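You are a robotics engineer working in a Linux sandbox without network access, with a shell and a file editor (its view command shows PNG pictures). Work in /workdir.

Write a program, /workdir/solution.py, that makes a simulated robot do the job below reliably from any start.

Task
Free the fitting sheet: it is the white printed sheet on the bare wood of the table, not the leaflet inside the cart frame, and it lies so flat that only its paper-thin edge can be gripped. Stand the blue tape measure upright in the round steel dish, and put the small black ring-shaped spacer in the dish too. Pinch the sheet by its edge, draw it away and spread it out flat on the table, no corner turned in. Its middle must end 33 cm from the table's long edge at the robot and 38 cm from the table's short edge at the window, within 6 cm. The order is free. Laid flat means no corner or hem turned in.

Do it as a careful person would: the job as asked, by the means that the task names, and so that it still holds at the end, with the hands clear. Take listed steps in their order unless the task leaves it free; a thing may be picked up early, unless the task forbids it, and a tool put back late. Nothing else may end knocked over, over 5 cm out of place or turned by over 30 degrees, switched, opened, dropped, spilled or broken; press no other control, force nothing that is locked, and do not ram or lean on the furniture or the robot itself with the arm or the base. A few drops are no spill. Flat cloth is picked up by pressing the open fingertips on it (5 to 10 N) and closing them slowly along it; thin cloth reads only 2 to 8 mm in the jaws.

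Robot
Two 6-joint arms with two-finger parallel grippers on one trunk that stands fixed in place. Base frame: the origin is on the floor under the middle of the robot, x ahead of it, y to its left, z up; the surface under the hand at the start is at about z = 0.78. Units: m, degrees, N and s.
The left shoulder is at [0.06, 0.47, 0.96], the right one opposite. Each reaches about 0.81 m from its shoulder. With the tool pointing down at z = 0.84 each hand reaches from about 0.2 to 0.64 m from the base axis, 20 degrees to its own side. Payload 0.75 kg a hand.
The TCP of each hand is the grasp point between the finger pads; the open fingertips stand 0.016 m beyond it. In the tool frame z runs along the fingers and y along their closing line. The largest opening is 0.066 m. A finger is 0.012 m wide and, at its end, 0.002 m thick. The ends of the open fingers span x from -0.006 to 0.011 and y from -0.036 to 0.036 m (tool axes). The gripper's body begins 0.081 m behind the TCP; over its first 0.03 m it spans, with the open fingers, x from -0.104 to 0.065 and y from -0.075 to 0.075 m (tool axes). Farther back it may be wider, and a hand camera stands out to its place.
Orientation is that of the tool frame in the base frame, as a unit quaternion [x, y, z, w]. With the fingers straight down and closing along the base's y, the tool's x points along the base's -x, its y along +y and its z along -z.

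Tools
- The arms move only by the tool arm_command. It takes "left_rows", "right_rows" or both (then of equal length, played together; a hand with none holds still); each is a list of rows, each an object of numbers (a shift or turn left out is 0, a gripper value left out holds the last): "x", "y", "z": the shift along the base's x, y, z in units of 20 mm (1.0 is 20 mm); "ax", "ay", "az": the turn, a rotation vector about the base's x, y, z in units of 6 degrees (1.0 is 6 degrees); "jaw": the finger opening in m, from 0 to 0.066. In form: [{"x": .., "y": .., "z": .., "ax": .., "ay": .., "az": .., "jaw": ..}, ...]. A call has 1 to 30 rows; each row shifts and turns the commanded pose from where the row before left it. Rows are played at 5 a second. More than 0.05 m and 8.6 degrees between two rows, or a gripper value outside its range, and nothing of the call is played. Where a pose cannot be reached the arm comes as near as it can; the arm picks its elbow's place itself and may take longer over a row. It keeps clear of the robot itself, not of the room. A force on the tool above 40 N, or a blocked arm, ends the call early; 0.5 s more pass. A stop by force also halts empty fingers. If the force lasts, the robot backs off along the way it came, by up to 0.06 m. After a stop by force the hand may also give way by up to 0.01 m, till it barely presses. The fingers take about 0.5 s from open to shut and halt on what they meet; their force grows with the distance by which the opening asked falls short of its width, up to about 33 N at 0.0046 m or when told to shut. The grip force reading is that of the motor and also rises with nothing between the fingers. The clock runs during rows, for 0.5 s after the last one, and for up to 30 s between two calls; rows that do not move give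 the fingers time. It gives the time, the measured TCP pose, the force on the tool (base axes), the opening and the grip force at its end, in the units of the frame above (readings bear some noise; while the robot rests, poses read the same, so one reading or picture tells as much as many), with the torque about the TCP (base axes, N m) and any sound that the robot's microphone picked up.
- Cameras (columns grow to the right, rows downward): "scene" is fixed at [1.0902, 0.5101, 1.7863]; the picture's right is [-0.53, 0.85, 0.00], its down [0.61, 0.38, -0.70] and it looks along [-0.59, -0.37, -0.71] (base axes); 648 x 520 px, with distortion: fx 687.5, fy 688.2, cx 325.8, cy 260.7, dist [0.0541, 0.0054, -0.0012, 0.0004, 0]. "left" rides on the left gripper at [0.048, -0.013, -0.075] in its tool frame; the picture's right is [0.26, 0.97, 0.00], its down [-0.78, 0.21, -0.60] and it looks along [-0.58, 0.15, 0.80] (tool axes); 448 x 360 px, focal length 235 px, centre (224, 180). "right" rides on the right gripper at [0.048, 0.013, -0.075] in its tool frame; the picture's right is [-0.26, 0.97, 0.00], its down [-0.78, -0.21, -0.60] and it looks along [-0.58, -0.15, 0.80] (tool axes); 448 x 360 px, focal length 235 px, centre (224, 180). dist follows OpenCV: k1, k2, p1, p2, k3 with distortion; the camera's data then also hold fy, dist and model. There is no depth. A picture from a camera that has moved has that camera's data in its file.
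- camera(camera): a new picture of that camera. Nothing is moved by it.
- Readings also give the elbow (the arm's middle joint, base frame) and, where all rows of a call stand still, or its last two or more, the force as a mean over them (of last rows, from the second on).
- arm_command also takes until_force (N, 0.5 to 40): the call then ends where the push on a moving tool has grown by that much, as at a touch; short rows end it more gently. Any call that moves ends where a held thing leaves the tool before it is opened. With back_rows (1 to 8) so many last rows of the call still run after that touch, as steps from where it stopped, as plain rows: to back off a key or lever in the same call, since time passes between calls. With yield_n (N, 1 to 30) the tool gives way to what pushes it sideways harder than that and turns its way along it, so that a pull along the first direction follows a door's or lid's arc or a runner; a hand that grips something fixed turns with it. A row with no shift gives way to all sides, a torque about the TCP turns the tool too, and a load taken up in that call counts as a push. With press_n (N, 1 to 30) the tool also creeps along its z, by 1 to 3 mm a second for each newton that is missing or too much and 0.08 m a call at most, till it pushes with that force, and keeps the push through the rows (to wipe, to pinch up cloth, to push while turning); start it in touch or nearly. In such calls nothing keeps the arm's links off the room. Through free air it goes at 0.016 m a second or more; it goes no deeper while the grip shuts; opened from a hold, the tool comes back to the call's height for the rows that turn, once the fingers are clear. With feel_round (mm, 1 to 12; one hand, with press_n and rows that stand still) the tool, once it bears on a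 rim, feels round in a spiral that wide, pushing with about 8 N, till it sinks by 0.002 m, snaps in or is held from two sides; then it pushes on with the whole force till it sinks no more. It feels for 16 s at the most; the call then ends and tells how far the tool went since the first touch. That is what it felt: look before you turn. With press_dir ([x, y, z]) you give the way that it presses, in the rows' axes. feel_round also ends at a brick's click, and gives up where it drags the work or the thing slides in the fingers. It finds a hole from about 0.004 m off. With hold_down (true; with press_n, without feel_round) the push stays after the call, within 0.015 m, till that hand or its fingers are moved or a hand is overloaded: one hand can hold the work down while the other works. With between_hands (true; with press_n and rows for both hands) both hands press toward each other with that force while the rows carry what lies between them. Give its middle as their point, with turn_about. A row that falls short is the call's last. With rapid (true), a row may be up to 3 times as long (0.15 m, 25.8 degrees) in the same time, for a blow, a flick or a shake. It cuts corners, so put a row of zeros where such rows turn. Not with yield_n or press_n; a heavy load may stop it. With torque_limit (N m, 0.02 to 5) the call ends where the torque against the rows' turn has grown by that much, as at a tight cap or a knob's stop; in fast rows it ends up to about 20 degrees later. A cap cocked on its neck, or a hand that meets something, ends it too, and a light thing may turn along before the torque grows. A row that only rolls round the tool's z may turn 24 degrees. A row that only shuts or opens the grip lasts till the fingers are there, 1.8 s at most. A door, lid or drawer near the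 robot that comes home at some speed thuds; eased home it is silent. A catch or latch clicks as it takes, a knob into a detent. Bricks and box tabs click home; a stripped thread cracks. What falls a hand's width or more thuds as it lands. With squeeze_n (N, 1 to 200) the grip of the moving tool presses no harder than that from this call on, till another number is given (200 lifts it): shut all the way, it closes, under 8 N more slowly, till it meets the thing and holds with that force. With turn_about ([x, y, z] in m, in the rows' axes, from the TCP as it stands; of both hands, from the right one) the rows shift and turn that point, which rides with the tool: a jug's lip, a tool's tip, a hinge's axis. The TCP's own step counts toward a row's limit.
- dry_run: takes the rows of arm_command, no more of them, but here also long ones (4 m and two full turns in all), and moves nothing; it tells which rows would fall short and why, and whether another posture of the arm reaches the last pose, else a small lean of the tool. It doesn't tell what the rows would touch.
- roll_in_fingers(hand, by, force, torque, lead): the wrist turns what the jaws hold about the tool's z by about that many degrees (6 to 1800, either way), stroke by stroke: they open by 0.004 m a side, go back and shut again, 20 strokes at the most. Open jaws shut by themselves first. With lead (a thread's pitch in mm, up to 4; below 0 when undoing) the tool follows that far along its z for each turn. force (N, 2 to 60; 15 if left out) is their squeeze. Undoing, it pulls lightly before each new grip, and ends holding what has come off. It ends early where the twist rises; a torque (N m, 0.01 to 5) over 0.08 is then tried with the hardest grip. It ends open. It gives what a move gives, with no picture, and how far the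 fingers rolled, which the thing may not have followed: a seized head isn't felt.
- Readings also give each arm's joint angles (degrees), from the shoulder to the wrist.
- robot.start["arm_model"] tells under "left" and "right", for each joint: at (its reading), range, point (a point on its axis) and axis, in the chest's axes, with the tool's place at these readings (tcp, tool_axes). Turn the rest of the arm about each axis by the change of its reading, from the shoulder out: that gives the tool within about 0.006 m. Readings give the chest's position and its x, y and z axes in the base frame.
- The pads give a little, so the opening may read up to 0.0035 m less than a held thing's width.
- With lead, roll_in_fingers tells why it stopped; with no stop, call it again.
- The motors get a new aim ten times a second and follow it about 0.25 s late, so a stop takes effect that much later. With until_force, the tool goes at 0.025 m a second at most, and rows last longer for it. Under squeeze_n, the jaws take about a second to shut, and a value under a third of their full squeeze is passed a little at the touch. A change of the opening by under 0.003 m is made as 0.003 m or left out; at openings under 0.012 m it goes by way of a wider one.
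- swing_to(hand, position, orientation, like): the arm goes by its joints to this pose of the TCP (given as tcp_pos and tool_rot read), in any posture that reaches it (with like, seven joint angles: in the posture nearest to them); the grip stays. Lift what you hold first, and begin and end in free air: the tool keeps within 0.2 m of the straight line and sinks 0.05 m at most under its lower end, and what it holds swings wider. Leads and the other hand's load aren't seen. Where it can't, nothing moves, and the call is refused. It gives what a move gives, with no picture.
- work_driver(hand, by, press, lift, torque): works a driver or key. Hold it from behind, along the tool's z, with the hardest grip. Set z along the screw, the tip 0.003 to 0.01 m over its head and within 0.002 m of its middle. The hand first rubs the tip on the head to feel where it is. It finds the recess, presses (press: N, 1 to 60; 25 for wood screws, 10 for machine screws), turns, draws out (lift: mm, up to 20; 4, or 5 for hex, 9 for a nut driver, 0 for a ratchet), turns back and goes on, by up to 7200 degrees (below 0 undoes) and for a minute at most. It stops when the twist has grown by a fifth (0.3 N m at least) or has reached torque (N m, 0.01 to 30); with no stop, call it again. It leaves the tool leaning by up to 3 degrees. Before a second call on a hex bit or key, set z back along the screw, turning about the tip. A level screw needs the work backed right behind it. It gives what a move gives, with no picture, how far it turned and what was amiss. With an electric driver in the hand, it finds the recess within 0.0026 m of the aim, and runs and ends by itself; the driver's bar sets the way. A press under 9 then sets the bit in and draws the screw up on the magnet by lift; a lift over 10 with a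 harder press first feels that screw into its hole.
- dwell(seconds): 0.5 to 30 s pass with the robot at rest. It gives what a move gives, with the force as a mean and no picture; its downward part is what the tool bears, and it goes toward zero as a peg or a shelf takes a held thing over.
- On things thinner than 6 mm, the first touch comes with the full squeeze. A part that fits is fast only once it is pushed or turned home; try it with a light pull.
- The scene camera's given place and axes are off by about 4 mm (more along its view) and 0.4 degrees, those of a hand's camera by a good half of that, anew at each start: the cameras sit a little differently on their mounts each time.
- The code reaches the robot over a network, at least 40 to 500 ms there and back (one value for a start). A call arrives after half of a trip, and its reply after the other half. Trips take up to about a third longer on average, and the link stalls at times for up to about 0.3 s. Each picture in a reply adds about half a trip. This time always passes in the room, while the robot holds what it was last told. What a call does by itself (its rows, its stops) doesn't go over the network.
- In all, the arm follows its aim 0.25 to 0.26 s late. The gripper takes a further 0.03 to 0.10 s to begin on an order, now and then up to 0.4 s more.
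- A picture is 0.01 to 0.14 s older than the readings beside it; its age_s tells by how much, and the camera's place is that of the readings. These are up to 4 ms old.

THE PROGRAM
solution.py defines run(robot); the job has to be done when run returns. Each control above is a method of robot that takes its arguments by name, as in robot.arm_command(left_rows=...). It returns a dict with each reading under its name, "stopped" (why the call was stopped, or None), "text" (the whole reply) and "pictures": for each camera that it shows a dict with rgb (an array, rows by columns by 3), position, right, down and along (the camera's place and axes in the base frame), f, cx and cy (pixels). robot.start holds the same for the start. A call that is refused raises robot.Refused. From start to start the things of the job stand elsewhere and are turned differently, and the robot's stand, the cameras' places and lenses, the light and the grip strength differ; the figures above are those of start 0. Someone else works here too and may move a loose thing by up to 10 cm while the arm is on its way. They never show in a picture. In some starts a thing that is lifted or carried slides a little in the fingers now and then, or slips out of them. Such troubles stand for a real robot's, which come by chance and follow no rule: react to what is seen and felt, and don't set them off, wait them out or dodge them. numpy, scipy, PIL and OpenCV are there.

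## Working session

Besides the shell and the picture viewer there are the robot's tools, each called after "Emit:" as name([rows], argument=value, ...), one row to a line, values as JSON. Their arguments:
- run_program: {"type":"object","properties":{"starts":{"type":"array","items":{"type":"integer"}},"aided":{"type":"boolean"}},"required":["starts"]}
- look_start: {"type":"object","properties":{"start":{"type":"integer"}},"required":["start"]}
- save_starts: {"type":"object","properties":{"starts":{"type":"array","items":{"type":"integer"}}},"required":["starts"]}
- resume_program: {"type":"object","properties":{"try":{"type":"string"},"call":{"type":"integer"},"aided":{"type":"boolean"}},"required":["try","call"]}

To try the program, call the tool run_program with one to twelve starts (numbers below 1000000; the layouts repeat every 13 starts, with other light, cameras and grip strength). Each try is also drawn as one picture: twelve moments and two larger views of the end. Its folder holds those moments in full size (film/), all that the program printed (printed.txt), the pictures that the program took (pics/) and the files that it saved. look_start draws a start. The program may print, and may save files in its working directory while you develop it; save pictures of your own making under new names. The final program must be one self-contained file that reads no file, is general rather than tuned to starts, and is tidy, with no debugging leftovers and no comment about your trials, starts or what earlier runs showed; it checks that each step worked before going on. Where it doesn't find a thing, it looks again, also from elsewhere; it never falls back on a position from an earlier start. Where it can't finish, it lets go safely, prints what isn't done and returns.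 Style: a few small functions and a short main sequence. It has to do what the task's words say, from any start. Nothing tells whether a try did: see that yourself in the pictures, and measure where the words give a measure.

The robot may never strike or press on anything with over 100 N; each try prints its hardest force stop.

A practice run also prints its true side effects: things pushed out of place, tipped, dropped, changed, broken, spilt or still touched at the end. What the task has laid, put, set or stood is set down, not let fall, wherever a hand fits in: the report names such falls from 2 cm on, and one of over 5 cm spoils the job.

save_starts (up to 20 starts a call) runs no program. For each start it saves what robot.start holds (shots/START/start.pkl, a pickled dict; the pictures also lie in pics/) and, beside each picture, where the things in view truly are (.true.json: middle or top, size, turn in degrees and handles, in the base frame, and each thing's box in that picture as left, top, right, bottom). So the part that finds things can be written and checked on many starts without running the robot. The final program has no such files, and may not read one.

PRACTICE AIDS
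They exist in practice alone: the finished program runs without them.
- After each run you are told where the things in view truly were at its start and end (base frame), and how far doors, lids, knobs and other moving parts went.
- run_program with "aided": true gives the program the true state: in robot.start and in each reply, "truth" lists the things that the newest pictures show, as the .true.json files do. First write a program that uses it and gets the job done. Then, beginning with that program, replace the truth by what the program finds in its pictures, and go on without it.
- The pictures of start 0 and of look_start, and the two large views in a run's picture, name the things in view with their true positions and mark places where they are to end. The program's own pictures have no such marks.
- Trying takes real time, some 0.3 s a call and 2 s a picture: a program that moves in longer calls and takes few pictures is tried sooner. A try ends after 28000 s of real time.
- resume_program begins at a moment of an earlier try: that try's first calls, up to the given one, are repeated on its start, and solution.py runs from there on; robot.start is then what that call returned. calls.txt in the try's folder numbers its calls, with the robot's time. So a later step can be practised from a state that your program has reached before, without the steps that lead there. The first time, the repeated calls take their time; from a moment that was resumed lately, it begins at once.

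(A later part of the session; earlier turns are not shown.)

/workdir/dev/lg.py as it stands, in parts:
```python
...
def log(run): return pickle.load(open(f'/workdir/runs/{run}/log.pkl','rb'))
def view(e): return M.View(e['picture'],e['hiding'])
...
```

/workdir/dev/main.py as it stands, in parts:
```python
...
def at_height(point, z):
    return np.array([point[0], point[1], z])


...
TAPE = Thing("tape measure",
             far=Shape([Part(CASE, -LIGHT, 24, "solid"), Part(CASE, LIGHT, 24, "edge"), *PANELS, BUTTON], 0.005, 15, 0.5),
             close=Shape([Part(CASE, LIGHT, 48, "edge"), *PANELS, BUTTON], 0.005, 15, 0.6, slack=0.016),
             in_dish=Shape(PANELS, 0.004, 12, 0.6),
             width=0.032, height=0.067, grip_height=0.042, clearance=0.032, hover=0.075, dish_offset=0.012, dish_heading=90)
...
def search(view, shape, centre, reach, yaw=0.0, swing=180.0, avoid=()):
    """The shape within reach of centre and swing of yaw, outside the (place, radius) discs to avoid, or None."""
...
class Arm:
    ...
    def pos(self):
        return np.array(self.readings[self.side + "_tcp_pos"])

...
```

```bash
cd /workdir && sed -n 1,400p dev/main.py
```

```text
"""Puts the tape measure and the spacer in the dish, then draws the fitting sheet to its place.

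Things are found by matching their outlines in the pictures: roughly with the fixed camera, and
exactly with the camera of the hand that is about to touch them. Units: m and degrees, base frame.
"""
from collections import namedtuple

import cv2
import numpy as np
from scipy.spatial.transform import Rotation

TABLE, DISH_FLOOR, DISH_RIM = 0.78, 0.802, 0.83
SHEET_HALF = np.array([0.108, 0.142])
GOAL = np.array([0.33, -0.38, 0.0])  # the sheet's middle, from the table's corner at the robot and the window
TOLERANCE = 0.06
SHORT_OF_GOAL = np.array([-0.03, 0.012, 0.0])  # keeps the sheet off the cart parts and the cardboard
OVERHANG, SHEET_YAW, SHEET_DRAG_RADIUS = 0.023, 4.0, 0.096
PAD_MIDDLE, PAPER_IN_JAWS, DRAW_HEIGHT, DRAW_ROLL = 0.005, 0.0005, 0.048, -46.0
OPEN, REACH = 0.066, 0.565
SURE = 0.655  # the least score of a close look that a grasp may follow
UP = np.array([0.0, 0.0, 1.0])
DOWN = Rotation.from_quat([0, 1, 0, 0])
FINGER = np.array([(0.012, -0.001, 0.018), (-0.002, -0.001, 0.018), (0.011, 0.005, 0.017), (0.02, -0.001, -0.05),
                   (-0.028, -0.001, -0.05), (0.028, 0.04, -0.04), (-0.02, 0.05, -0.05)])


# Geometry

def wrap(angle, period=360.0):
    return (angle + period / 2) % period - period / 2


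def unit(heading):
    return np.array([np.cos(np.radians(heading)), np.sin(np.radians(heading)), 0.0])


def bearing(vector):
    return np.degrees(np.arctan2(vector[1], vector[0]))


def turned(points, yaw):
    return Rotation.from_euler("z", yaw, degrees=True).apply(points)


def at_height(point, z):
    return np.array([point[0], point[1], z])


def apart(a, b):
    return np.linalg.norm((a - b)[..., :2], axis=-1)


def normalised(vectors):
    return vectors / (np.linalg.norm(vectors, axis=-1, keepdims=True) + 1e-12)


def grid(centre, reach, step):
    counts = np.ceil(np.broadcast_to(reach, 2) / step - 1e-6)
    x, y = np.meshgrid(*(np.arange(-n, n + 1) * step for n in counts))
    return centre + np.stack([x.ravel(), y.ravel(), 0 * x.ravel()], 1)


def attitude(angles):
    """Tool orientation for (heading, forward lean, roll), counted from straight down."""
    return Rotation.from_euler("ZYX", np.multiply(angles, [1, -1, 1]), degrees=True) * DOWN


# What things look like

# A part is a run of edges across which a mix of the log colours (cue) is higher inside than outside:
# the silhouette of a "solid", the same of either sign ("edge"), an open "line", or a line on a "face".
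Part = namedtuple("Part", "points cue count kind")
Shape = namedtuple("Shape", "parts step turn enough slack", defaults=[0.0])
Match = namedtuple("Match", "pos yaw score")
Thing = namedtuple("Thing", "name far close in_dish width height grip_height clearance hover dish_offset dish_heading")
LIGHT, BLUE, STEEL, PAPER, WOOD = np.array([(1 / 3, 1 / 3, 1 / 3, 0), (-2.5, -1, 3.5, 0), (-2, 0, 2, 0),
                                            (-0.5, 0, 1.5, 1), (2, 0, -1.5, 0)])


def ring(radius, z):
    return np.array([radius * unit(a) + z * UP for a in range(0, 360, 15)])


def flat(*corners):
    return np.array([(x, y, 0.0) for x, y in corners])


def upright_arc(radius, y, z, angles):
    return np.array([(radius * c, y, z + radius * s) for c, s, _ in map(unit, angles)])


CASE = np.vstack([upright_arc(0.036, y, 0.03, range(0, 181, 15)) for y in (-0.014, 0.014)]
                 + [upright_arc(0.0278, y, 0.0342, range(0, 360, 15)) for y in (-0.016, 0.016)]
                 + [flat(*((x, y) for x in (-0.036, 0.036) for y in (-0.014, 0.014)))])
PANELS = [Part(upright_arc(0.0278, 0.016 * side, 0.0342, middle + side * np.linspace(60, -60, 7)), BLUE, 14, "face")
          for side in (-1, 1) for middle in (0, 180)]
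BUTTON = Part(np.array([(0.027 + 0.0065 * c, 0.005 * s, 0.058 - 0.0063 * c) for c, s, _ in map(unit, range(0, 361, 30))]),
              BLUE, 12, "face")
TUBE = np.vstack([ring(0.0116, 0), ring(0.0116, 0.022)])
DARK_TUBE = [Part(TUBE, -LIGHT, 24, "solid"), Part(ring(0.008, 0.022), -LIGHT, 8, "solid")]
SHEET = Shape([Part(flat(*(SHEET_HALF * [[1, 1], [-1, 1], [-1, -1], [1, -1]])), PAPER, 60, "solid")], 0.012, 5, 0.55)
SHEET_CORNER = Shape([Part(flat((0.055, 0), (0, 0), (0, -0.055)), PAPER, 40, "line")], 0.005, 7, 0.5)
TABLE_CORNER = Shape([Part(flat((0.15, 0), (0, 0), (0, -0.22)), WOOD, 60, "line")], 0.008, 4, 0.6)
DISH = Shape([Part(ring(0.074, 0.05), STEEL, 64, "solid"), Part(ring(0.074, 0.05), 2 * LIGHT, 32, "edge")], 0.005, 360, 0.45)
DISH_CLOSE = DISH._replace(slack=0.01)
TAPE_ON_ITS_SIDE = Shape([Part(ring(0.0278, 0.032), BLUE, 28, "solid")], 0.004, 360, 0.8)
TAPE = Thing("tape measure",
             far=Shape([Part(CASE, -LIGHT, 24, "solid"), Part(CASE, LIGHT, 24, "edge"), *PANELS, BUTTON], 0.005, 15, 0.5),
             close=Shape([Part(CASE, LIGHT, 48, "edge"), *PANELS, BUTTON], 0.005, 15, 0.6, slack=0.016),
             in_dish=Shape(PANELS, 0.004, 12, 0.6),
             width=0.032, height=0.067, grip_height=0.042, clearance=0.032, hover=0.075, dish_offset=0.012, dish_heading=90)
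SPACER = Thing("spacer",
               far=Shape(DARK_TUBE, 0.004, 360, 0.7),
               close=Shape(DARK_TUBE, 0.004, 360, 0.62, slack=0.016),
               in_dish=Shape([Part(TUBE, 2 * LIGHT, 20, "edge"), Part(ring(0.007, 0.022), -2 * LIGHT, 20, "solid")], 0.003, 360, 0.65),
               width=0.023, height=0.022, grip_height=0.028, clearance=0.02, hover=0.05, dish_offset=-0.033, dish_heading=0)


# Seeing

class View:
    """A picture together with its camera and the solids that hide parts of it."""

    def __init__(self, picture, hiding=()):
        self.picture = picture
        self.eye = np.array(picture["position"])
        self.axes = np.array([picture[k] for k in ("right", "down", "along")])
        self.free = np.ones(picture["rgb"].shape[:2], np.float32)
        for solid in hiding:
            cv2.fillConvexPoly(self.free, cv2.convexHull(np.int32(np.stack(self.project(solid), -1))), 0)

    def project(self, points):
        x, y, depth = np.moveaxis((points - self.eye) @ self.axes.T, -1, 0)
        depth = np.maximum(depth, 0.005)
        x, y = np.clip(x / depth, -5, 5), np.clip(y / depth, -5, 5)
        k1, k2 = self.picture.get("dist", (0, 0))[:2]
        r2 = np.minimum(x * x + y * y, 1)
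        gain, f = 1 + k1 * r2 + k2 * r2 * r2, self.picture["f"]
        return f * x * gain + self.picture["cx"], self.picture.get("fy", f) * y * gain + self.picture["cy"]

    def layers(self, sigma):
        """Blurred log colours and a fourth layer that spreads the highlights; NaN where something is in the way."""
        rgb = np.float32(self.picture["rgb"])
        layers = np.dstack([np.log(rgb + 8), -np.log(np.minimum(262 - rgb[..., 2], 50))])
        return np.where(self.free[..., None], cv2.GaussianBlur(layers, (0, 0), sigma), np.float32("nan"))

    def sample(self, layers, points):
        u, v = self.project(points)
        return cv2.remap(layers, np.float32(u), np.float32(v), cv2.INTER_LINEAR, borderValue=[np.nan] * 4)


def outline(shape, yaw, eye):
    """Probe points on the shape's edges as seen from eye: places, outward normals, cues, unsigned flags, weights."""
    rows = []
    for part in shape.parts:
        path, weight = turned(part.points, yaw), 1.0
        look = normalised(path.mean(0) - eye)
        across = normalised(np.cross(look, [0.31, 0.47, 0.83]))
        seen = (path - eye) @ np.array([across, np.cross(across, look)]).T / ((path - eye) @ look)[:, None]
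        if part.kind == "face":
            weight = np.clip(-2 * normalised(np.cross(*np.diff(path[:3], axis=0))) @ look - 0.3, 1e-3, 1)
        if part.kind in ("solid", "edge"):
            hull = cv2.convexHull(np.float32(seen), returnPoints=False)[:, 0]
            path, seen = path[np.r_[hull, hull[0]]], seen[np.r_[hull, hull[0]]]
            seen = seen @ np.linalg.cholesky(np.linalg.inv(np.cov(seen.T)))
        lengths = np.linalg.norm(np.diff(seen, axis=0), axis=1) + 1e-9
        ends = np.cumsum(lengths)
        along = (np.arange(part.count) + 0.5) / part.count * ends[-1]
        side = np.searchsorted(ends, along)
        sides = path[side + 1] - path[side]
        points = path[side + 1] - sides * ((ends[side] - along) / lengths[side])[:, None]
        extra = np.tile([*part.cue, part.kind == "edge", weight], (part.count, 1))
        rows.append(np.hstack([points, normalised(np.cross(points - eye, sides)), extra]))
    return np.split(np.vstack(rows), [3, 6, 10, 11], axis=1)


def agreement(view, layers, shape, places, yaw, gap):
    """How well the picture shows the shape's edges at each of the places (at most 1)."""
    points, normals, cues, unsigned, weights = outline(shape, yaw, view.eye - places.mean(0))
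    inner, outer = (view.sample(layers, places[:, None] + points + normals * g) for g in (-gap, gap))
    contrast = ((inner - outer) * cues).sum(-1)
    seen = np.isfinite(contrast) * weights[:, 0]
    contrast = np.nan_to_num(np.where(unsigned[:, 0] > 0, np.abs(contrast), contrast))
    return (seen * contrast / (np.abs(contrast) + 0.2)).sum(1) / (0.7 * seen.sum(1) + 0.3 * weights.sum())


def coarse_peaks(view, shape, places, yaws, distance):
    layers = view.layers(max(0.35 * shape.step * view.picture["f"] / distance, 0.6))
    scores = np.zeros((len(places), len(yaws)))
    tiles = np.unique(np.round((places - places.mean(0)) / (0.25 * distance)), axis=0, return_inverse=True)[1].ravel()
    for tile in range(tiles.max() + 1):
        for k, yaw in enumerate(yaws):
            scores[tiles == tile, k] = agreement(view, layers, shape, places[tiles == tile], yaw, shape.step)
    peaks = []
    for index in np.argsort(-scores.ravel())[:400]:
        place, yaw = places[index // len(yaws)], yaws[index % len(yaws)]
        if all(apart(place, p.pos) > 2.5 * shape.step or abs(yaw - p.yaw) > 1.5 * shape.turn for p in peaks):
            peaks.append(Match(place, yaw, 0))
    return peaks[:10]


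def best_match(view, shape, places, yaws):
    """A coarse sweep over the places and yaws, then ever finer steps round its peaks."""
    distance = np.linalg.norm(places.mean(0) - view.eye)
    pixel = distance / view.picture["f"]
    peaks = coarse_peaks(view, shape, places, yaws, distance)
    step, turn = shape.step, shape.turn
    while step > 0.0004:
        step, turn = step / 2, turn / 2
        gap = max(1.5 * step, 1.8 * pixel, shape.step / 3)
        layers = view.layers(0.35 * gap / pixel)
        for k, peak in enumerate(peaks):
            near = grid(peak.pos, 2 * step, step)
            if shape.slack:
                near = np.vstack([near + normalised(peak.pos - view.eye) * n * 4 * step for n in (0, -1, 1)])
                near = near[abs(near[:, 2] - places[0, 2]) < shape.slack]
            turns = peak.yaw + turn * (np.arange(-1, 2) if shape.turn < 360 else np.zeros(1))
            scores = np.array([agreement(view, layers, shape, near, yaw, gap) for yaw in turns])
            row, column = np.unravel_index(scores.argmax(), scores.shape)
            peaks[k] = Match(near[column], turns[row], scores.max())
        peaks = sorted(peaks, key=lambda p: -p.score)[:max(len(peaks) // 2, 1)]
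    return peaks[0]


def search(view, shape, centre, reach, yaw=0.0, swing=180.0, avoid=()):
    """The shape within reach of centre and swing of yaw, outside the (place, radius) discs to avoid, or None."""
    places = grid(centre, reach, shape.step)
    for place, radius in avoid:
        places = places[apart(places, place) > radius]
    steps = swing // shape.turn
    match = best_match(view, shape, places, yaw + shape.turn * np.arange(-steps, steps + 1))
    return match if match.score > shape.enough else None


# Moving

class Arm:
    def __init__(self, robot, side, readings):
        self.robot, self.side, self.readings = robot, side, readings
        sign = 1 if side == "left" else -1
        self.shoulder = np.array([0.06, 0.47 * sign, 0.96])
        self.rest = np.array([0.16, 0.19 * sign, 1.05]), (-70.0 * sign, 0, 0)
        self.ahead = -45.0 * sign
        self.home = [readings[side + key] for key in ("_tcp_pos", "_tool_rot", "_joint angles")]
        self.shut = False

    @property
    def pos(self):
        return np.array(self.readings[self.side + "_tcp_pos"])

    @property
    def rotation(self):
        return Rotation.from_quat(self.readings[self.side + "_tool_rot"])

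    @property
    def angles(self):
        return self.unwound((self.rotation * DOWN.inv()).as_euler("ZYX", degrees=True) * [1, -1, 1])

    @property
    def width(self):
        return self.readings[self.side + "_grip_width"]

    @property
    def holding(self):
        return self.shut and self.width > 0.012

    def unwound(self, angles):
        return np.array([self.ahead + wrap(angles[0] - self.ahead), angles[1], angles[2]])

    def reaches(self, pos, angles, limit=REACH):
        return np.linalg.norm(pos - 0.2 * attitude(angles).apply(UP) - self.shoulder) < limit

    def view(self):
        hiding = [self.pos + self.rotation.apply((FINGER + [0, self.width / 2, 0]) * [1, side, 1]) for side in (1, -1)]
        return View(self.robot.camera(camera=self.side)["pictures"][self.side], hiding)

    def play(self, rows, **options):
        self.shut = next((row["jaw"] == 0 for row in reversed(rows) if "jaw" in row), self.shut)
        self.readings.update(self.robot.arm_command(**{self.side + "_rows": rows}, **options))
        return self.readings["stopped"]

    def rows(self, poses):
        """The rows that lead through the poses, each given as x, y, z, heading, lean and roll."""
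        path = np.vstack([np.r_[self.pos, self.angles], poses])
        turns = (attitude(path[1:, 3:]) * attitude(path[:-1, 3:]).inv()).as_rotvec(degrees=True)
        steps = np.hstack([np.diff(path[:, :3], axis=0) / 0.02, turns / 6])
        return [dict(zip(("x", "y", "z", "ax", "ay", "az"), map(float, step))) for step in steps]

    def can_pass(self, poses):
        return "fall short" not in self.robot.dry_run(**{self.side + "_rows": self.rows(poses)})["text"]

    def glide(self, pos, angles, step):
        start, end = np.r_[self.pos, self.angles], np.r_[pos, self.unwound(angles)]
        count = max(np.linalg.norm(pos - self.pos) / step, np.linalg.norm(end[3:] - start[3:]) / 7)
        return self.play(self.rows(np.linspace(start, end, int(np.clip(np.ceil(count), 1, 30)) + 1)[1:]))

    def move(self, pos, angles=None, step=0.03, within=0.004, tries=4):
        """Goes to the pose, and again while the soft joints leave the hand off it; False if it was stopped."""
        angles = self.unwound(self.angles if angles is None else angles)
        for _ in range(tries):
            if np.linalg.norm(pos - self.pos) < within and np.abs(angles - self.angles).max() < 500 * within:
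                break
            if self.glide(pos, angles, step):
                return False
        return True

    def jaw(self, width):
        self.play([{"jaw": width}, {}])

    def press(self, newtons):
        """Creeps straight down till the hand, or what it holds, bears on something."""
        for _ in range(6):
            before = self.pos[2]
            if self.play([{"x": 0.0}] * 10, press_n=newtons, press_dir=[0, 0, -1]) or before - self.pos[2] < 0.003:
                break

    def rise(self):
        if self.pos[2] < TABLE + 0.13:
            self.move(at_height(self.pos, TABLE + 0.15), within=0.015)

    def cross(self, pos, angles, within):
        """Moves through free air; an arm that its posture holds back unwinds to the first one and tries again."""
        self.rise()
        self.move(pos, angles, step=0.04, within=within)
        if np.linalg.norm(pos - self.pos) > 0.06:
            position, orientation, like = self.home
            self.readings.update(self.robot.swing_to(hand=self.side, position=position, orientation=orientation, like=like))
            self.move(pos, angles, step=0.04, within=within)

    def travel(self, pos, angles):
        self.cross(at_height(pos, max(pos[2], TABLE + 0.15)), angles, 0.02)
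        self.move(pos, angles)

    def release(self, width=OPEN):
        self.jaw(width)
        self.move(self.pos - 0.06 * self.rotation.apply(UP), step=0.015, within=0.015, tries=2)

    def park(self):
        if np.linalg.norm(self.pos - self.rest[0]) > 0.04:
            self.cross(*self.rest, 0.03)


class Job:
    """The two arms, and where the sheet, the dish and the table's corner at the robot and the window were last seen."""

    def __init__(self, robot):
        self.robot = robot
        readings = dict(robot.start)
        self.arms = self.right, self.left = Arm(robot, "right", readings), Arm(robot, "left", readings)
        self.sheet = self.dish = self.corner = None

    def view(self):
        return View(self.robot.camera(camera="scene")["pictures"]["scene"])

    def other(self, arm):
        return self.left if arm is self.right else self.right

    def park(self):
        for arm in self.arms:
            arm.park()

    def look_around(self, centre):
        """Ever more pictures of a place: from the fixed camera, then from either hand."""
        self.park()
        yield self.view()
        for arm in sorted(self.arms, key=lambda a: apart(a.shoulder, centre)):
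            heading = bearing(centre - arm.shoulder)
            for back in (0.12, 0.02, 0.22):
                pose = at_height(centre - unit(heading) * back, TABLE + 0.22), (heading, 0, 0)
                if arm.reaches(*pose):
                    self.other(arm).park()
                    arm.jaw(OPEN)
                    arm.travel(*pose)
                    yield arm.view()

    def find(self, shape, centre, reach, **limits):
        matches = (search(view, shape, centre, reach, **limits) for view in self.look_around(centre))
        return next(filter(None, matches), None)


# The tape measure and the spacer

def sight(job, thing, margin=0.015, wrong=()):
    """Where the thing seems to stand, on the sheet or within margin of it, save at places that have proved wrong."""
    avoid = [(job.dish.pos, 0.085)] + [(place, 0.025) for place in wrong]
    return job.find(thing.far, job.sheet.pos, SHEET_HALF + margin, avoid=avoid)


def grip_pose(arm, thing, match, lean, near=None):
    """The pose that holds the thing; the tape measure is taken by its flat sides, with the heading next to near."""
    heading = bearing(match.pos - arm.shoulder) if near is None else near
    if thing is TAPE:
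        heading += wrap(match.yaw - heading, 180)
    return match.pos + UP * thing.grip_height - unit(heading) * 0.002, np.array([heading, lean, 0])


def choose_grip(job, thing, match):
    """An arm and a lean that reach the thing; by preference the right arm, as only that one reaches the dish."""
    grips = [(job.right, 20), (job.right, 30), (job.left, 20), (job.left, 30), (job.left, 40), (job.right, 40)]
    return next(((arm, lean) for arm, lean in grips if arm.reaches(*grip_pose(arm, thing, match, lean))), None)
```

```bash
cd /workdir && sed -n 400,830p dev/main.py
```

```text
    return next(((arm, lean) for arm, lean in grips if arm.reaches(*grip_pose(arm, thing, match, lean))), None)


def hover(arm, thing, match, lean):
    """Brings the open hand over the thing till its own camera agrees on where it stands."""
    near = radial = bearing(match.pos - arm.shoulder)
    arm.jaw(OPEN)
    for _ in range(5):
        pos, angles = grip_pose(arm, thing, match, lean, near)
        near = radial + (angles[0] - radial) / 3  # favours this heading over the opposite one from now on
        if not arm.reaches(pos, angles, REACH + 0.03):
            return None
        arm.travel(pos - attitude(angles).apply(UP) * thing.hover - unit(angles[0]) * thing.hover / 4, angles)
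        before, match = match, search(arm.view(), thing.close, at_height(match.pos, TABLE), 0.05)
        if not match:
            return None
        if apart(match.pos, before.pos) < 0.012 and abs(wrap(match.yaw - before.yaw, 180)) < 10:
            return match if match.score > SURE else None
    return None


def grasp(arm, thing, match, lean):
    """Closes in on the thing, looking again at each step, and shuts the fingers on it."""
    heading = arm.angles[0]
    for gap in thing.hover * np.array([0.7, 0.3, 0]):
        pos, angles = grip_pose(arm, thing, match, lean, near=heading)
        if not arm.move(pos - attitude(angles).apply(UP) * gap, angles, step=0.01, within=0.003, tries=2):
            return False
        if gap:
            match = search(arm.view(), thing.close, match.pos, 0.01, match.yaw, 0) or match
    arm.jaw(0.0)
    return arm.holding and abs(arm.width - thing.width) < 0.008


def carry(arm, pos, angles):
    """Moves in short legs, and tells whether the thing is still in the fingers."""
    start, end = np.r_[arm.pos, arm.angles], np.r_[pos, arm.unwound(angles)]
    legs = int(np.ceil(max(apart(start, end) / 0.1, abs(end[3] - start[3]) / 60, 1)))
    for pose in np.linspace(start, end, legs + 1)[1:]:
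        if arm.holding:
            arm.move(pose[:3], pose[3:], step=0.02, within=0.006, tries=3)
    return arm.holding


def carry_low(arm, thing, pos, angles, others):
    """Lifts the thing no higher than the others in its way demand, and carries it to above pos."""
    way = np.linspace(arm.pos, pos, 20)
    highest = max([0.01] + [other.height for other, place in others if apart(way, place).min() < 0.07])
    z = arm.pos[2] + highest + thing.clearance
    return carry(arm, at_height(arm.pos, z), arm.angles) and carry(arm, at_height(pos, z), angles)


def set_down(arm, thing, pos, angles):
    """Feels for the ground over the last stretch, since the thing may have slid in the fingers."""
    if arm.holding:
        arm.move(pos + UP * thing.clearance, angles, step=0.01, within=0.003)
    if arm.holding:
        arm.press(4)
    return arm.holding


def pass_on(job, arm, thing, lean, others):
    """Stands the held thing on a free spot of the sheet near the right arm."""
    def merit(spot):
        room = min([0.075] + [apart(spot, place) for _, place in others])
        return arm.reaches(*pose_at(spot)) + room - 0.1 * apart(spot, job.right.shoulder)

    def pose_at(spot):
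        return grip_pose(arm, thing, Match(spot, bearing(spot - job.right.shoulder), 0), lean)

    pos, angles = pose_at(max(grid(job.sheet.pos, SHEET_HALF - [0.06, 0.045], 0.01), key=merit))
    pos[2] = arm.pos[2]
    if carry_low(arm, thing, pos, angles, others):
        set_down(arm, thing, pos, angles)


def place_in_dish(dish, thing):
    return dish.pos + [thing.dish_offset, 0, DISH_FLOOR - TABLE]


def drift_at_dish(job, thing):
    """Where the right hand, turned as it will set the thing down, sees the dish, less where the fixed camera does."""
    arm, heading = job.right, thing.dish_heading
    arm.jaw(OPEN)
    arm.travel(at_height(job.dish.pos - unit(heading) * 0.06, TABLE + 0.135), (heading, 20, 0))
    close = search(arm.view(), DISH_CLOSE, job.dish.pos, 0.04)
    far = search(job.view(), DISH, job.dish.pos, 0.02)
    return at_height(close.pos - far.pos, 0) if close and far else np.zeros(3)


def put_in_dish(job, thing, lean, others, drift):
    """Brings the held thing up beside the dish, makes sure that the dish is still there and sets the thing in it."""
    def look_for_place():
        job.dish = search(job.view(), DISH, job.dish.pos, 0.12) or job.dish
        return place_in_dish(job.dish, thing) + drift + UP * grip_height

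    arm, angles = job.right, (thing.dish_heading, lean, 0)
    grip_height = arm.pos[2] - TABLE
    high = DISH_RIM + thing.clearance + grip_height
    spots = at_height(look_for_place(), high) + np.outer([0.175, 0.155, 0.135, 0.115], [0, 1, 0])
    beside = next((spot for spot in spots if arm.reaches(spot, angles, REACH + 0.005)), spots[-1])
    if not carry_low(arm, thing, beside, angles, others):
        return False
    for _ in range(4):
        place = look_for_place()
        if not carry(arm, at_height(arm.pos, high), angles):
            return False
        if not arm.glide(at_height(place, high), angles, 0.022) and apart(arm.pos, place) < 0.018:
            return set_down(arm, thing, place, angles)
    if carry(arm, beside, angles):
        set_down(arm, thing, at_height(beside, TABLE + grip_height), angles)
    return False


def seen_in_dish(job, thing, reach=0.016, swing=24):
    """The thing standing within reach of its place in the dish, as the right hand sees it there, or None."""
    arm = job.right
    arm.jaw(OPEN)
    for heading, back in ((0, 0.025), (25, 0.005)):
        arm.travel(at_height(job.dish.pos - unit(heading) * back, TABLE + 0.155), (heading, 0, 0))
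        view = arm.view()
        dish = search(view, DISH_CLOSE, job.dish.pos, 0.04)
        if not dish or thing is TAPE and search(view, TAPE_ON_ITS_SIDE, place_in_dish(dish, thing), 0.05):
            continue
        match = search(view, thing.in_dish, place_in_dish(dish, thing), reach, thing.dish_heading, swing)
        if match:
            return match._replace(pos=match.pos - dish.pos + job.dish.pos)
    return None


def reseat_tape(job, drift):
    """Takes the tape measure up again if it has slipped into the dish, and sets it down at its place."""
    arm, lean = job.right, 20
    match = seen_in_dish(job, TAPE, reach=0.05, swing=48)
    if not match:
        return False
    match = match._replace(pos=match.pos + drift)
    pos, angles = grip_pose(arm, TAPE, match, lean, near=TAPE.dish_heading)
    arm.travel(pos - attitude(angles).apply(UP) * TAPE.hover, angles)
    if grasp(arm, TAPE, match, lean):
        place = at_height(place_in_dish(job.dish, TAPE) + drift, arm.pos[2])
        if carry(arm, arm.pos + UP * TAPE.clearance, arm.angles):
            set_down(arm, TAPE, place, (TAPE.dish_heading, lean, 0))
    arm.release(TAPE.width + 0.022)
    return True


def approach(job, thing):
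    """Brings a hand over the thing: the arm, its lean and the thing as that hand sees it, or None."""
    wrong = []
    for margin in (0.015, 0.11, 0.18):
        sighting = sight(job, thing, margin, wrong)
        grip = sighting and choose_grip(job, thing, sighting)
        if grip:
            arm, lean = grip
            job.other(arm).park()
            match = hover(arm, thing, sighting, lean)
            if match:
                return arm, lean, match
        if sighting:
            wrong.append(sighting.pos)
    return None


def stow(job, thing, waiting):
    """Brings the thing into the dish, starting anew after every mishap."""
    drift = drift_at_dish(job, thing)
    for _ in range(8):
        job.dish = job.find(DISH, job.dish.pos, 0.12) or job.dish
        others = [(other, match.pos) for other in waiting for match in [sight(job, other)] if match]
        found = approach(job, thing) or approach(job, thing)
        if not found:
            return
        arm, lean, match = found
        held, placed = grasp(arm, thing, match, lean), False
        if held and arm is job.right and lean <= 30:
            placed = put_in_dish(job, thing, lean, others, drift)
        elif held:
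            pass_on(job, arm, thing, lean, others)
        over_dish = apart(arm.pos, job.dish.pos) < 0.12
        arm.release(thing.width + 0.022)
        if thing is TAPE and held and over_dish and not placed:
            placed = reseat_tape(job, drift)
        if placed and seen_in_dish(job, thing):
            return


# The sheet

def near_corner(sheet):
    """The sheet's corner towards the robot and the window."""
    return sheet.pos + turned([-SHEET_HALF[0], SHEET_HALF[1], 0], sheet.yaw)


def survey(job):
    """Finds the sheet, and measures from its corner to the table's within one picture of the left hand."""
    job.park()
    seen = search(job.view(), SHEET, job.sheet.pos, 0.2, swing=90)
    guess = seen or job.sheet
    middle, heading = (near_corner(guess) + job.corner) / 2, bearing(job.corner - near_corner(guess)) - 90
    job.left.jaw(OPEN)
    for ahead, height in ((0.05, 0.23), (0.02, 0.28), (0.09, 0.28)):
        job.left.travel(middle + unit(heading) * ahead + UP * height, (heading, -20, 0))
        view = job.left.view()
        paper = search(view, SHEET_CORNER, near_corner(guess), 0.06, guess.yaw, 21)
        table = search(view, TABLE_CORNER, job.corner, np.array([0.1, 0.14]), 0, 16)
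        if paper and table:
            yaw = paper.yaw - table.yaw
            job.sheet = seen or Match(paper.pos + turned([SHEET_HALF[0], -SHEET_HALF[1], 0], yaw), yaw, 0)
            job.corner = near_corner(job.sheet) + turned(table.pos - paper.pos, -table.yaw)
            return True
    return False


def drag_stroke(arm, sheet, target, edge):
    """From where to where a fingertip over the table drags the sheet so that it both shifts and turns to the target."""
    spots = grid(np.zeros(3), SHEET_HALF - 0.055, 0.01)
    levers = turned(spots, sheet.yaw)
    starts, ends = sheet.pos + levers, target.pos + turned(spots, target.yaw)
    turns = np.degrees(np.cross(levers, ends - starts)[:, 2] / (SHEET_DRAG_RADIUS ** 2 + (levers ** 2).sum(1)))
    possible = [min(a[0], b[0]) > edge + 0.043 and arm.reaches(a + UP * 0.02, (0, 0, 0)) for a, b in zip(starts, ends)]
    pulling = levers @ normalised(target.pos - sheet.pos)
    best = np.argmax(1000 * np.array(possible) - abs(sheet.yaw + turns - target.yaw) + 30 * pulling)
    return starts[best], ends[best]


def slide_sheet(arm, sheet, target, edge):
    """Presses the shut fingertips on the sheet and slides it to the target."""
    start, end = drag_stroke(arm, sheet, target, edge)
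    turn = np.clip(target.yaw - sheet.yaw, -30, 30)
    arm.jaw(0.0)
    arm.travel(start + UP * 0.03, (-90 - turn / 2, 0, 0))
    arm.press(5)
    end += arm.pos - start
    for _ in range(4):
        rest = np.clip(end - arm.pos, -0.16, 0.16)
        if apart(end, arm.pos) < 0.005:
            break
        count = int(max(np.abs(rest).max() / 0.006, abs(turn) / 2)) + 1
        row = dict(x=float(rest[0] / count / 0.02), y=float(rest[1] / count / 0.02), az=float(turn / count / 6))
        arm.play([row] * count + [{"x": 0.0}], press_n=5)
        turn = 0
    arm.move(at_height(arm.pos, TABLE + 0.06), within=0.01, tries=2)


def bring_to_edge(job):
    """Slides the sheet till its near corner stands out over the table's edge, in line with the goal."""
    for _ in range(8):
        if not survey(job):
            return False
        target = Match(job.corner + [SHEET_HALF[0] - OVERHANG, GOAL[1], 0], SHEET_YAW, 0)
        off = near_corner(job.sheet) - near_corner(target)
        if -0.015 < off[0] < 0.009 and abs(off[1]) < 0.025 and -7 < job.sheet.yaw - SHEET_YAW < 10:
            return True
        if apart(job.sheet.pos, target.pos) < 0.025:  # too short a stroke to steer by, so it takes a run-up
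            target = target._replace(pos=target.pos + [0.055, 0, 0])
        slide_sheet(job.left, job.sheet, target, job.corner[0])
        job.sheet = target
    return False


def off_pad_middle(arm):
    """How far across the lower finger's pad (tool x) the paper's corner rests from its middle."""
    view = View(arm.view().picture)
    across, along = np.meshgrid(np.arange(-0.02, 0.025, 0.0005), np.arange(0.014, -0.02, -0.0005))
    pad = np.stack([across, np.full_like(across, arm.width / 2), along], -1)
    white = view.sample(view.layers(0.7), arm.pos + pad @ arm.rotation.as_matrix().T)[..., :3] @ PAPER[:3]
    seed = white[0].argmax()
    patches = cv2.connectedComponents(np.uint8(white > white[0, seed] - 0.7))[1]
    return across.flat[np.argmax((patches == patches[0, seed]) * (1 + across - along))] - PAD_MIDDLE


def centre_on_pad(arm):
    """Steps sideways till the corner rests on the middle of the pad; False if it is not on the pad at all."""
    for _ in range(3):
        off = off_pad_middle(arm)
        if not 0.002 <= abs(off) < 0.0135:
            break
        arm.glide(arm.pos + arm.rotation.apply([np.clip(off, -0.006, 0.006), 0, 0]), arm.angles, 0.002)
    return abs(off) < 0.0135


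def scoop_poses(corner, heading, nearer=0.0):
    """The open hand's way down beside the corner, and then under it with the lower finger."""
    angles = (heading, 0, -32)
    tool = attitude(angles)
    tips = [corner + turned([PAD_MIDDLE, gap, 0], heading) + tool.apply(UP) * depth
            for gap, depth in ((0.006, -0.014), (0.018, 0.019), (-nearer, 0.019))]
    return np.array([np.r_[tip - tool.apply([0, 0.03, 0.016]), angles] for tip in tips])


def scoop_corner(arm, sheet, nearer):
    """Brings the lower finger under the overhanging corner, as slantwise as the robot's own stand lets the hand."""
    corner = Match(near_corner(sheet) + UP * 0.001, sheet.yaw, 0)
    arm.jaw(0.06)
    pose = scoop_poses(corner.pos + [0.005, 0, 0.02], sheet.yaw + 24)[0]
    arm.travel(pose[:3], pose[3:])
    for stage in range(3):
        corner = search(arm.view(), SHEET_CORNER, corner.pos, 0.04, corner.yaw, 14)
        if not corner:
            return False
        if stage == 0:
            headings = sheet.yaw + np.arange(28, 10, -4)
            heading = next((h for h in headings if arm.can_pass(scoop_poses(corner.pos - [0.005, 0, 0], h))), headings[-1])
        pose = scoop_poses(corner.pos, heading, nearer)[stage]
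        arm.move(pose[:3], pose[3:], step=0.008, within=0.0015)
    return np.linalg.norm(arm.pos - pose[:3]) < 0.006


def pinch_corner(arm):
    """Shuts the hand on the corner's two faces, rising so that the paper bends up along the lower finger."""
    for width, rise in ((0.045, 0.01), (0.028, 0.018), (0.014, 0.012), (0.0, 0.004)):
        widths = np.linspace(arm.width, width, max(int((arm.width - width) / 0.0035), 1) + 1)[1:]
        if arm.play([{"jaw": float(w), "z": rise / len(widths) / 0.02} for w in widths] + [{}]):
            arm.jaw(width)
        if width > 0.02 and not centre_on_pad(arm):
            return False
    return arm.width > PAPER_IN_JAWS


def draw_sheet(job, aim):
    """Leads the pinched sheet to the aim, low over the table, steering by the fixed camera."""
    arm, sheet = job.left, job.sheet
    angles, height = arm.angles, TABLE + DRAW_HEIGHT
    for share in (0.1, 0.25, 0.33, 0.5, 1.0):
        sheet = search(job.view(), SHEET, sheet.pos, 0.06, sheet.yaw, 20) or sheet
        turn = np.clip(SHEET_YAW - sheet.yaw, -8, 8)
        centre = arm.pos + turned(sheet.pos - arm.pos, turn)
        shift = (aim - centre) * [share, 0.7, 0]
        angles += [turn, 0, max(DRAW_ROLL - angles[2], -6)]
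        arm.move(at_height(arm.pos + shift, height), angles, step=0.012, within=0.005, tries=2)
        sheet = Match(at_height(centre + shift, TABLE), sheet.yaw + turn, 0)
        if arm.width < PAPER_IN_JAWS:
            break
    job.sheet = sheet


def let_sheet_go(arm):
    """Opens the hand slowly and draws it off the corner."""
    arm.play([{"jaw": float(w)} for w in np.linspace(0.012, 0.045, 8)] + [{}])
    arm.move(arm.pos + 0.035 * unit(arm.angles[0] + 90) + 0.015 * UP, step=0.006, within=0.008, tries=2)


def lies_flat(job):
    """Whether all four corners show where those of the spread sheet belong."""
    sheet = job.sheet
    corners = [(sheet.pos + turned([*SHEET_HALF * signs, 0], sheet.yaw), sheet.yaw + 90 * k)
               for k, signs in enumerate(([-1, 1], [-1, -1], [1, -1], [1, 1]))]
    return all(job.find(SHEET_CORNER, pos, 0.005 if sheet.score else 0.04, yaw=yaw, swing=7) for pos, yaw in corners)


def lay_sheet(job):
    """Slides a corner of the sheet over the table's edge, pinches it and draws the sheet to its place."""
    for nearer in (0.001, 0.004, 0.006, -0.001) * 2:
        if not bring_to_edge(job):
            return False
        goal = job.corner + GOAL
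        if scoop_corner(job.left, job.sheet, nearer) and pinch_corner(job.left):
            draw_sheet(job, goal + SHORT_OF_GOAL)
        let_sheet_go(job.left)
        job.park()
        job.sheet = search(job.view(), SHEET, job.sheet.pos, 0.15, swing=45) or job.sheet
        if apart(job.sheet.pos, goal) < TOLERANCE - 0.01:
            return lies_flat(job)
    return False


def let_go(arm):
    """Sets down whatever the hand still holds, and takes the hand away."""
    if arm.holding:
        arm.press(4)
        arm.release()
    arm.park()


def work(job, to_do):
    front = np.array([0.47, 0.0, TABLE])
    job.sheet = job.find(SHEET, front + [0, 0.15, 0], np.array([0.17, 0.25]), swing=30)
    job.dish = job.find(DISH, front - [0, 0.1, 0], np.array([0.2, 0.25]))
    if not (job.sheet and job.dish):
        return
    job.corner = near_corner(job.sheet) + [0, 0.24, 0]
    things = sorted((TAPE, SPACER), key=lambda thing: apart((sight(job, thing) or job.sheet).pos, job.right.shoulder))
    for k, thing in enumerate(things):
        stow(job, thing, waiting=things[k + 1:])
    for thing in things:
        if seen_in_dish(job, thing):
            del to_do[thing.name]
    in_the_way = any(thing.name in to_do and sight(job, thing) for thing in things)
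    if not in_the_way and lay_sheet(job):
        del to_do["sheet"]


def run(robot):
    job = Job(robot)
    to_do = {TAPE.name: "standing in the dish", SPACER.name: "in the dish", "sheet": "flat at its place"}
    try:
        work(job, to_do)
    except robot.Refused as refusal:
        print("A move was refused:", refusal)
    for arm in job.arms:
        let_go(arm)
    for name, state in to_do.items():
        print(f"Not done: the {name} is not seen {state}.")
```

```bash
cd /workdir && cat dev/lg.py dev/r3.py dev/suffix.py dev/t32.py dev/t33.py; diff dev/main.py dev/main_085.py
```

```text
import sys,pickle,importlib; sys.path.insert(0,'/workdir/dev')
import numpy as np, cv2
from PIL import Image
import main as M
def shapes():
    S={k:v for k,v in vars(M).items() if isinstance(v,M.Shape)}
    for t in [v for v in vars(M).values() if isinstance(v,M.Thing)]: S[t.name]=t.far; S[t.name+'@close']=t.close; S[t.name+'@dish']=t.in_dish
    return S
def log(run): return pickle.load(open(f'/workdir/runs/{run}/log.pkl','rb'))
def view(e): return M.View(e['picture'],e['hiding'])
def label(im,t): im=im.copy(); cv2.putText(im,t,(2,14),0,.45,(255,255,0),1); return im
def sheet_of(ims,nc=4):
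    ims=list(ims); nc=min(nc,len(ims))
    while len(ims)%nc: ims.append(ims[0]*0)
    Image.fromarray(np.vstack([np.hstack(ims[i:i+nc]) for i in range(0,len(ims),nc)])).save('/workdir/view/a.png')
def render(v,found=(),z=2,g=.7):
    im=cv2.resize((255*(v.picture['rgb']/255.)**g).astype(np.uint8),None,fx=z,fy=z,interpolation=cv2.INTER_CUBIC)
    for sh,m in found:
        m=M.Match(*m); o=M.outline(sh,m.yaw,v.eye-m.pos); P=(o[0]+m.pos)[o[4][:,0]>.05]
        for u,w in zip(*v.project(P)): cv2.circle(im,(int((u+.5)*z),int((w+.5)*z)),2,(0,255,0) if m.score>sh.enough else (255,0,0),-1)
    return im
def crop(v,im,pos,size,z=2,out=(448,360)):
    u,w=v.project(np.array(pos)); r=size*v.picture['f']/np.linalg.norm(pos-v.eye)*z
    return cv2.resize(cv2.getRectSubPix(im,(int(2*r),int(2*r*out[1]/out[0])),(float(u*z),float(w*z))),out,interpolation=cv2.INTER_AREA)
def tile(L,i,tag='',zoom=None,draw=True,out=(448,360)):
    S=shapes(); e=L['views'][i]; v=view(e); F=[(S[n],m) for k,n,m,*_ in L['finds'] if k==i and n in S]
    im=render(v,F if draw else ())
    if zoom and F: im=crop(v,im,F[-1][1][0],zoom,out=out)
    elif 'dist' in e['picture']: im=crop(v,im,np.array([.47,.08,.78]),.38,out=out)
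    else: im=cv2.resize(im,out,interpolation=cv2.INTER_AREA)
    return label(im,f"{tag}{i} c{e['call']} "+' '.join('%.2f'%m[2] for _,m in F))
def sheetline(e):
    t=e['truth'].get('wheel fitting sheet'); C=np.array(t['own_corners'])
    return 'c %.3f %.3f yaw %.0f'%(*t['centre'][:2],M.bearing(C[0]-C[3])),((C[:,2]-.78)*1000).round().astype(int).tolist(),'top %.0f'%((t['top_z']-.78)*1000),'C2',C[2,:2].tolist(),np.round(e['rd']['left_tcp_pos'],3).tolist(),e['rd']['left_grip_width']
if __name__=='__main__':
    ims=[]
    for a in sys.argv[1:]:
        run,sel=a.split(':',1); L=log(run)
        for i in np.atleast_1d(eval('np.r_[%s]'%sel)): ims.append(tile(L,int(i)%len(L['views']),run.replace('_start','/')+' '))
    sheet_of(ims,4 if len(ims)!=6 else 3)

def _test(robot):
    job = Job(robot)
    t = robot.start['truth']; T = {x['name']: x for x in t}; _S['truth'].update(T)
    c = at_height(T['wheel fitting sheet']['centre'], TABLE)
    for v in job.look_around(c): pass
    tp = T['tape measure']; m = Match(at_height(tp['centre'], TABLE), tp.get('turn', tp.get('yaw')), 0)
    arm = job.left; job.right.park(); arm.jaw(OPEN); radial = bearing(m.pos - arm.shoulder)
    for near in (radial + 40, radial - 40):
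        pos, angles = grip_pose(arm, TAPE, m, 20, near)
        for k in (1.0, 1.5):
            arm.travel(pos - attitude(angles).apply(UP) * TAPE.hover * k - unit(angles[0]) * TAPE.hover / 4, angles); arm.view()
    arm.park()


# ---- development logging ----
import pickle as _pk, sys as _sys
_L = dict(views=[], finds=[], events=[], calls=[]); _S = {'truth': {}, 'robot': None, 'rd': {}}
_NAMES = {id(v): k for k, v in list(globals().items()) if isinstance(v, Shape)}
for _t in [v for v in list(globals().values()) if isinstance(v, Thing)]:
    _NAMES[id(_t.far)] = _t.name; _NAMES[id(_t.close)] = _t.name + '@close'; _NAMES[id(_t.in_dish)] = _t.name + '@dish'
class _Robot:
    def __init__(s, r): s._r = r
    def __getattr__(s, k):
        f = getattr(s._r, k)
        if k in ('start', 'Refused'): return f
        def g(**a):
            r = f(**a); _S['n'] = _S.get('n', 0) + 1
            for t in r.get('truth') or []: _S['truth'][t['name']] = t
            _S['rd'].update({q: v for q, v in r.items() if q.startswith(('left', 'right', 'time'))})
            _L['calls'].append(dict(n=_S['n'], k=k, rd=dict(_S['rd']), truth={q: _S['truth'].get(q) for q in ('tape measure', 'wheel spacer', 'wheel fitting sheet', 'steel parts dish')}, rows=a, by=[_sys._getframe(i).f_code.co_name for i in range(1, 5)]))
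            if r.get('stopped'): _ev('STOP', r['stopped'][:150], *[r[q] for q in r if q.endswith(('contact_force','torque','tcp_pos')) and q.split('_')[0]+'_rows' in a])
            return r
        return g
def _ev(*a): _L['events'].append((_S.get('n', 0), _S['rd'].get('time', 0), *a))
_vi = View.__init__
def _view(s, picture, hiding=()):
    _vi(s, picture, hiding); s.index = len(_L['views'])
    _L['views'].append(dict(picture=picture, hiding=list(hiding), truth=dict(_S['truth']), rd=dict(_S['rd']), call=_S.get('n', 0), by=_sys._getframe(2).f_code.co_name))
View.__init__ = _view
_bm = best_match
def best_match(view, shape, places, yaws):
    m = _bm(view, shape, places, yaws); name = _NAMES.get(id(shape), '?')
    _L['finds'].append((view.index, name, tuple(m), places.mean(0)))
    _ev('see', view.index, name, np.round(m.pos[:3 if shape.slack else 2], 3).tolist(), round(float(m.yaw)), round(float(m.score), 2), '' if m.score > shape.enough else 'NO')
    return m
def _trace(name):
    f = globals()[name]
    def g(*a, **k):
        _ev('>' + name, *[x.side if isinstance(x, Arm) else x.name for x in a if isinstance(x, (Arm, Thing))])
        r = f(*a, **k); arm = next((x for x in a if isinstance(x, Arm)), None)
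        _ev('<' + name, np.round(r, 3).tolist() if isinstance(r, np.ndarray) else bool(r) if r is not None else None, *([np.round(arm.pos, 3).tolist(), arm.width] if arm else []))
        return r
    globals()[name] = g
for _n in 'stow hover grasp set_down pass_on put_in_dish seen_in_dish survey scoop_corner slide_sheet pinch_corner draw_sheet lies_flat bring_to_edge reseat_tape drift_at_dish'.split():
    if _n in globals(): _trace(_n)
_run = run
def run(robot):
    try: (globals().get('_test') or _run)(_Robot(robot))
    finally:
        _pk.dump(_L, open('log.pkl', 'wb'))
        open('events.txt', 'w').write('\n'.join('%d %.0f ' % e[:2] + ' '.join(map(str, e[2:])) for e in _L['events']) + '\n')
        print(' '.join(e[2][1:4] + {True: '+', False: '-', None: ''}.get(e[3] if not isinstance(e[3], list) else True) for e in _L['events'] if e[2][0] == '<'), 'stops', sum(e[2] == 'STOP' for e in _L['events']))
import sys,os,collections; sys.path.insert(0,'/workdir/dev')
from lg import *
T=collections.defaultdict(list)
for r in sys.argv[1:]:
    L=log(r)
    if len(L['calls'])<100: continue
    for k,n,m,*_ in L['finds']:
        e=L['views'][k]; nm={'tape':'tape measure','spac':'wheel spacer'}.get(n[:4])
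        if not nm or nm not in e['truth']: continue
        t=e['truth'][nm]; ok=M.apart(np.array(t['centre']),m[0])<.035 and t['tilt']<20
        T[n,e['by'],'S' if 'dist' in e['picture'] else 'H',bool(ok)].append(m[2])
    last={}
    for c in L['calls']:
        for nm,t in c['truth'].items():
            if not t: continue
            p=np.array(t['centre'])
            if nm in last and M.apart(p,last[nm])>.015 and min(M.apart(p,np.array(c['rd'].get(s+'_tcp_pos',[9,9,9])))+max(0,c['rd'].get(s+'_tcp_pos',[9,9,9])[2]-.9)*3 for s in('left','right'))>(.1 if 'sheet' not in nm else .25): print('moved',r,c['n'],nm,last[nm],p,c['by'][1:4])
            last[nm]=p
for k in sorted(T): v=np.sort(T[k]); print(k,len(v),(v[:5] if k[3] else v[-5:]).round(2))
import sys; sys.path.insert(0,'/workdir/dev')
from lg import *
for r in sys.argv[1:]:
    L=log(r); out=[]
    for th,nm in ((M.TAPE,'tape measure'),(M.SPACER,'wheel spacer')):
        e=next(v for v in L['views'] if 'dist' in v['picture'] and v['by']=='look_around')
        v=M.View(e['picture']); T=e['truth']; c=M.at_height(T['wheel fitting sheet']['centre'],.78)
        av=[(np.array(T['steel parts dish']['centre']),.085),(np.array(T[nm]['centre']),.045)]
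        for mg in (.015,.11):
            m=M.search(v,th.far._replace(enough=0),c,M.SHEET_HALF+mg,avoid=av); out.append('%s %.2f %s'%(nm[:1],m.score,(m.pos-c)[:2].round(2).tolist()))
    print(r,*out)
```

```bash
cd /workdir && cat > dev/t39.py <<'E'
import sys; sys.path.insert(0,'/workdir/dev')
from lg import *
for r in sys.argv[1:]:
    L=log(r); V=L['views']; T=V[0]['truth']; tp=T['tape measure']; c=M.at_height(T['wheel fitting sheet']['centre'],.78); p=M.at_height(tp['centre'],.78)
    print(r,p.round(3),tp.get('turn',tp.get('yaw')))
    av=[(np.array(T['steel parts dish']['centre']),.085)]
    for i,e in enumerate(V):
        v=view(e)
        if i<len(V)-4:
            m=M.search(v,M.TAPE.far._replace(enough=0),c,M.SHEET_HALF+.015,avoid=av)
            t=M.search(v,M.TAPE.far._replace(enough=0),p,.025)
            f=M.search(v,M.TAPE.far._replace(enough=0),c,M.SHEET_HALF+.11,avoid=av+[(p,.05)])
            print('  far',i,'best %.2f off %s yaw %.0f | true %.2f off %s yaw %.0f| false %.2f at %s'%(m.score,((m.pos-p)[:2]*1000).round(),m.yaw,t.score,((t.pos-p)[:2]*1000).round(),t.yaw,f.score,f.pos[:2].round(2)))
        else:
            m=M.search(v,M.TAPE.close._replace(enough=0),p,.05)
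            print('  close',i,'%.2f off %s yaw %.0f'%(m.score,((m.pos-p)*1000).round(),m.yaw))
E
time python3 dev/t39.py 086_start2012 086_start114 086_start23 > /tmp/a.txt & python3 dev/t39.py 086_start36 086_start49 086_start62 > /tmp/b.txt; wait; cat /tmp/a.txt /tmp/b.txt
```

```text
086_start2012 [0.307 0.281 0.78 ] 45.0
  far 0 best 0.52 off [ 18. -29.] yaw -128 | true 0.52 off [ 18. -28.] yaw -128| false 0.55 at [0.49 0.4 ]
  far 1 best 0.71 off [-20. -23.] yaw 48 | true 0.70 off [-20. -22.] yaw 48| false 0.65 at [0.38 0.32]
086_start36 [0.307 0.281 0.78 ] 45.0
  far 0 best 0.63 off [-10.   1.] yaw 55 | true 0.63 off [-10.   1.] yaw 55| false 0.57 at [0.38 0.36]
  far 1 best 0.60 off [52. 45.] yaw 3 | true 0.59 off [-20. -18.] yaw -127| false 0.60 at [0.36 0.33]Traceback (most recent call last):
  File "/workdir/dev/t39.py", line 13, in <module>
    print('  far',i,'best %.2f off %s yaw %.0f | true %.2f off %s yaw %.0f| false %.2f at %s'%(m.score,((m.pos-p)[:2]*1000).round(),m.yaw,t.score,((t.pos-p)[:2]*1000).round(),t.yaw,f.score,f.pos[:2].round(2)))
                                                                                                                                          ^^^^^^^
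AttributeError: 'NoneType' object has no attribute 'score'

real	0m19.793s
user	0m19.252s
sys	0m0.298s
Traceback (most recent call last):
  File "/workdir/dev/t39.py", line 13, in <module>
    print('  far',i,'best %.2f off %s yaw %.0f | true %.2f off %s yaw %.0f| false %.2f at %s'%(m.score,((m.pos-p)[:2]*1000).round(),m.yaw,t.score,((t.pos-p)[:2]*1000).round(),t.yaw,f.score,f.pos[:2].round(2)))
                                                                                                                                          ^^^^^^^
AttributeError: 'NoneType' object has no attribute 'score'
```

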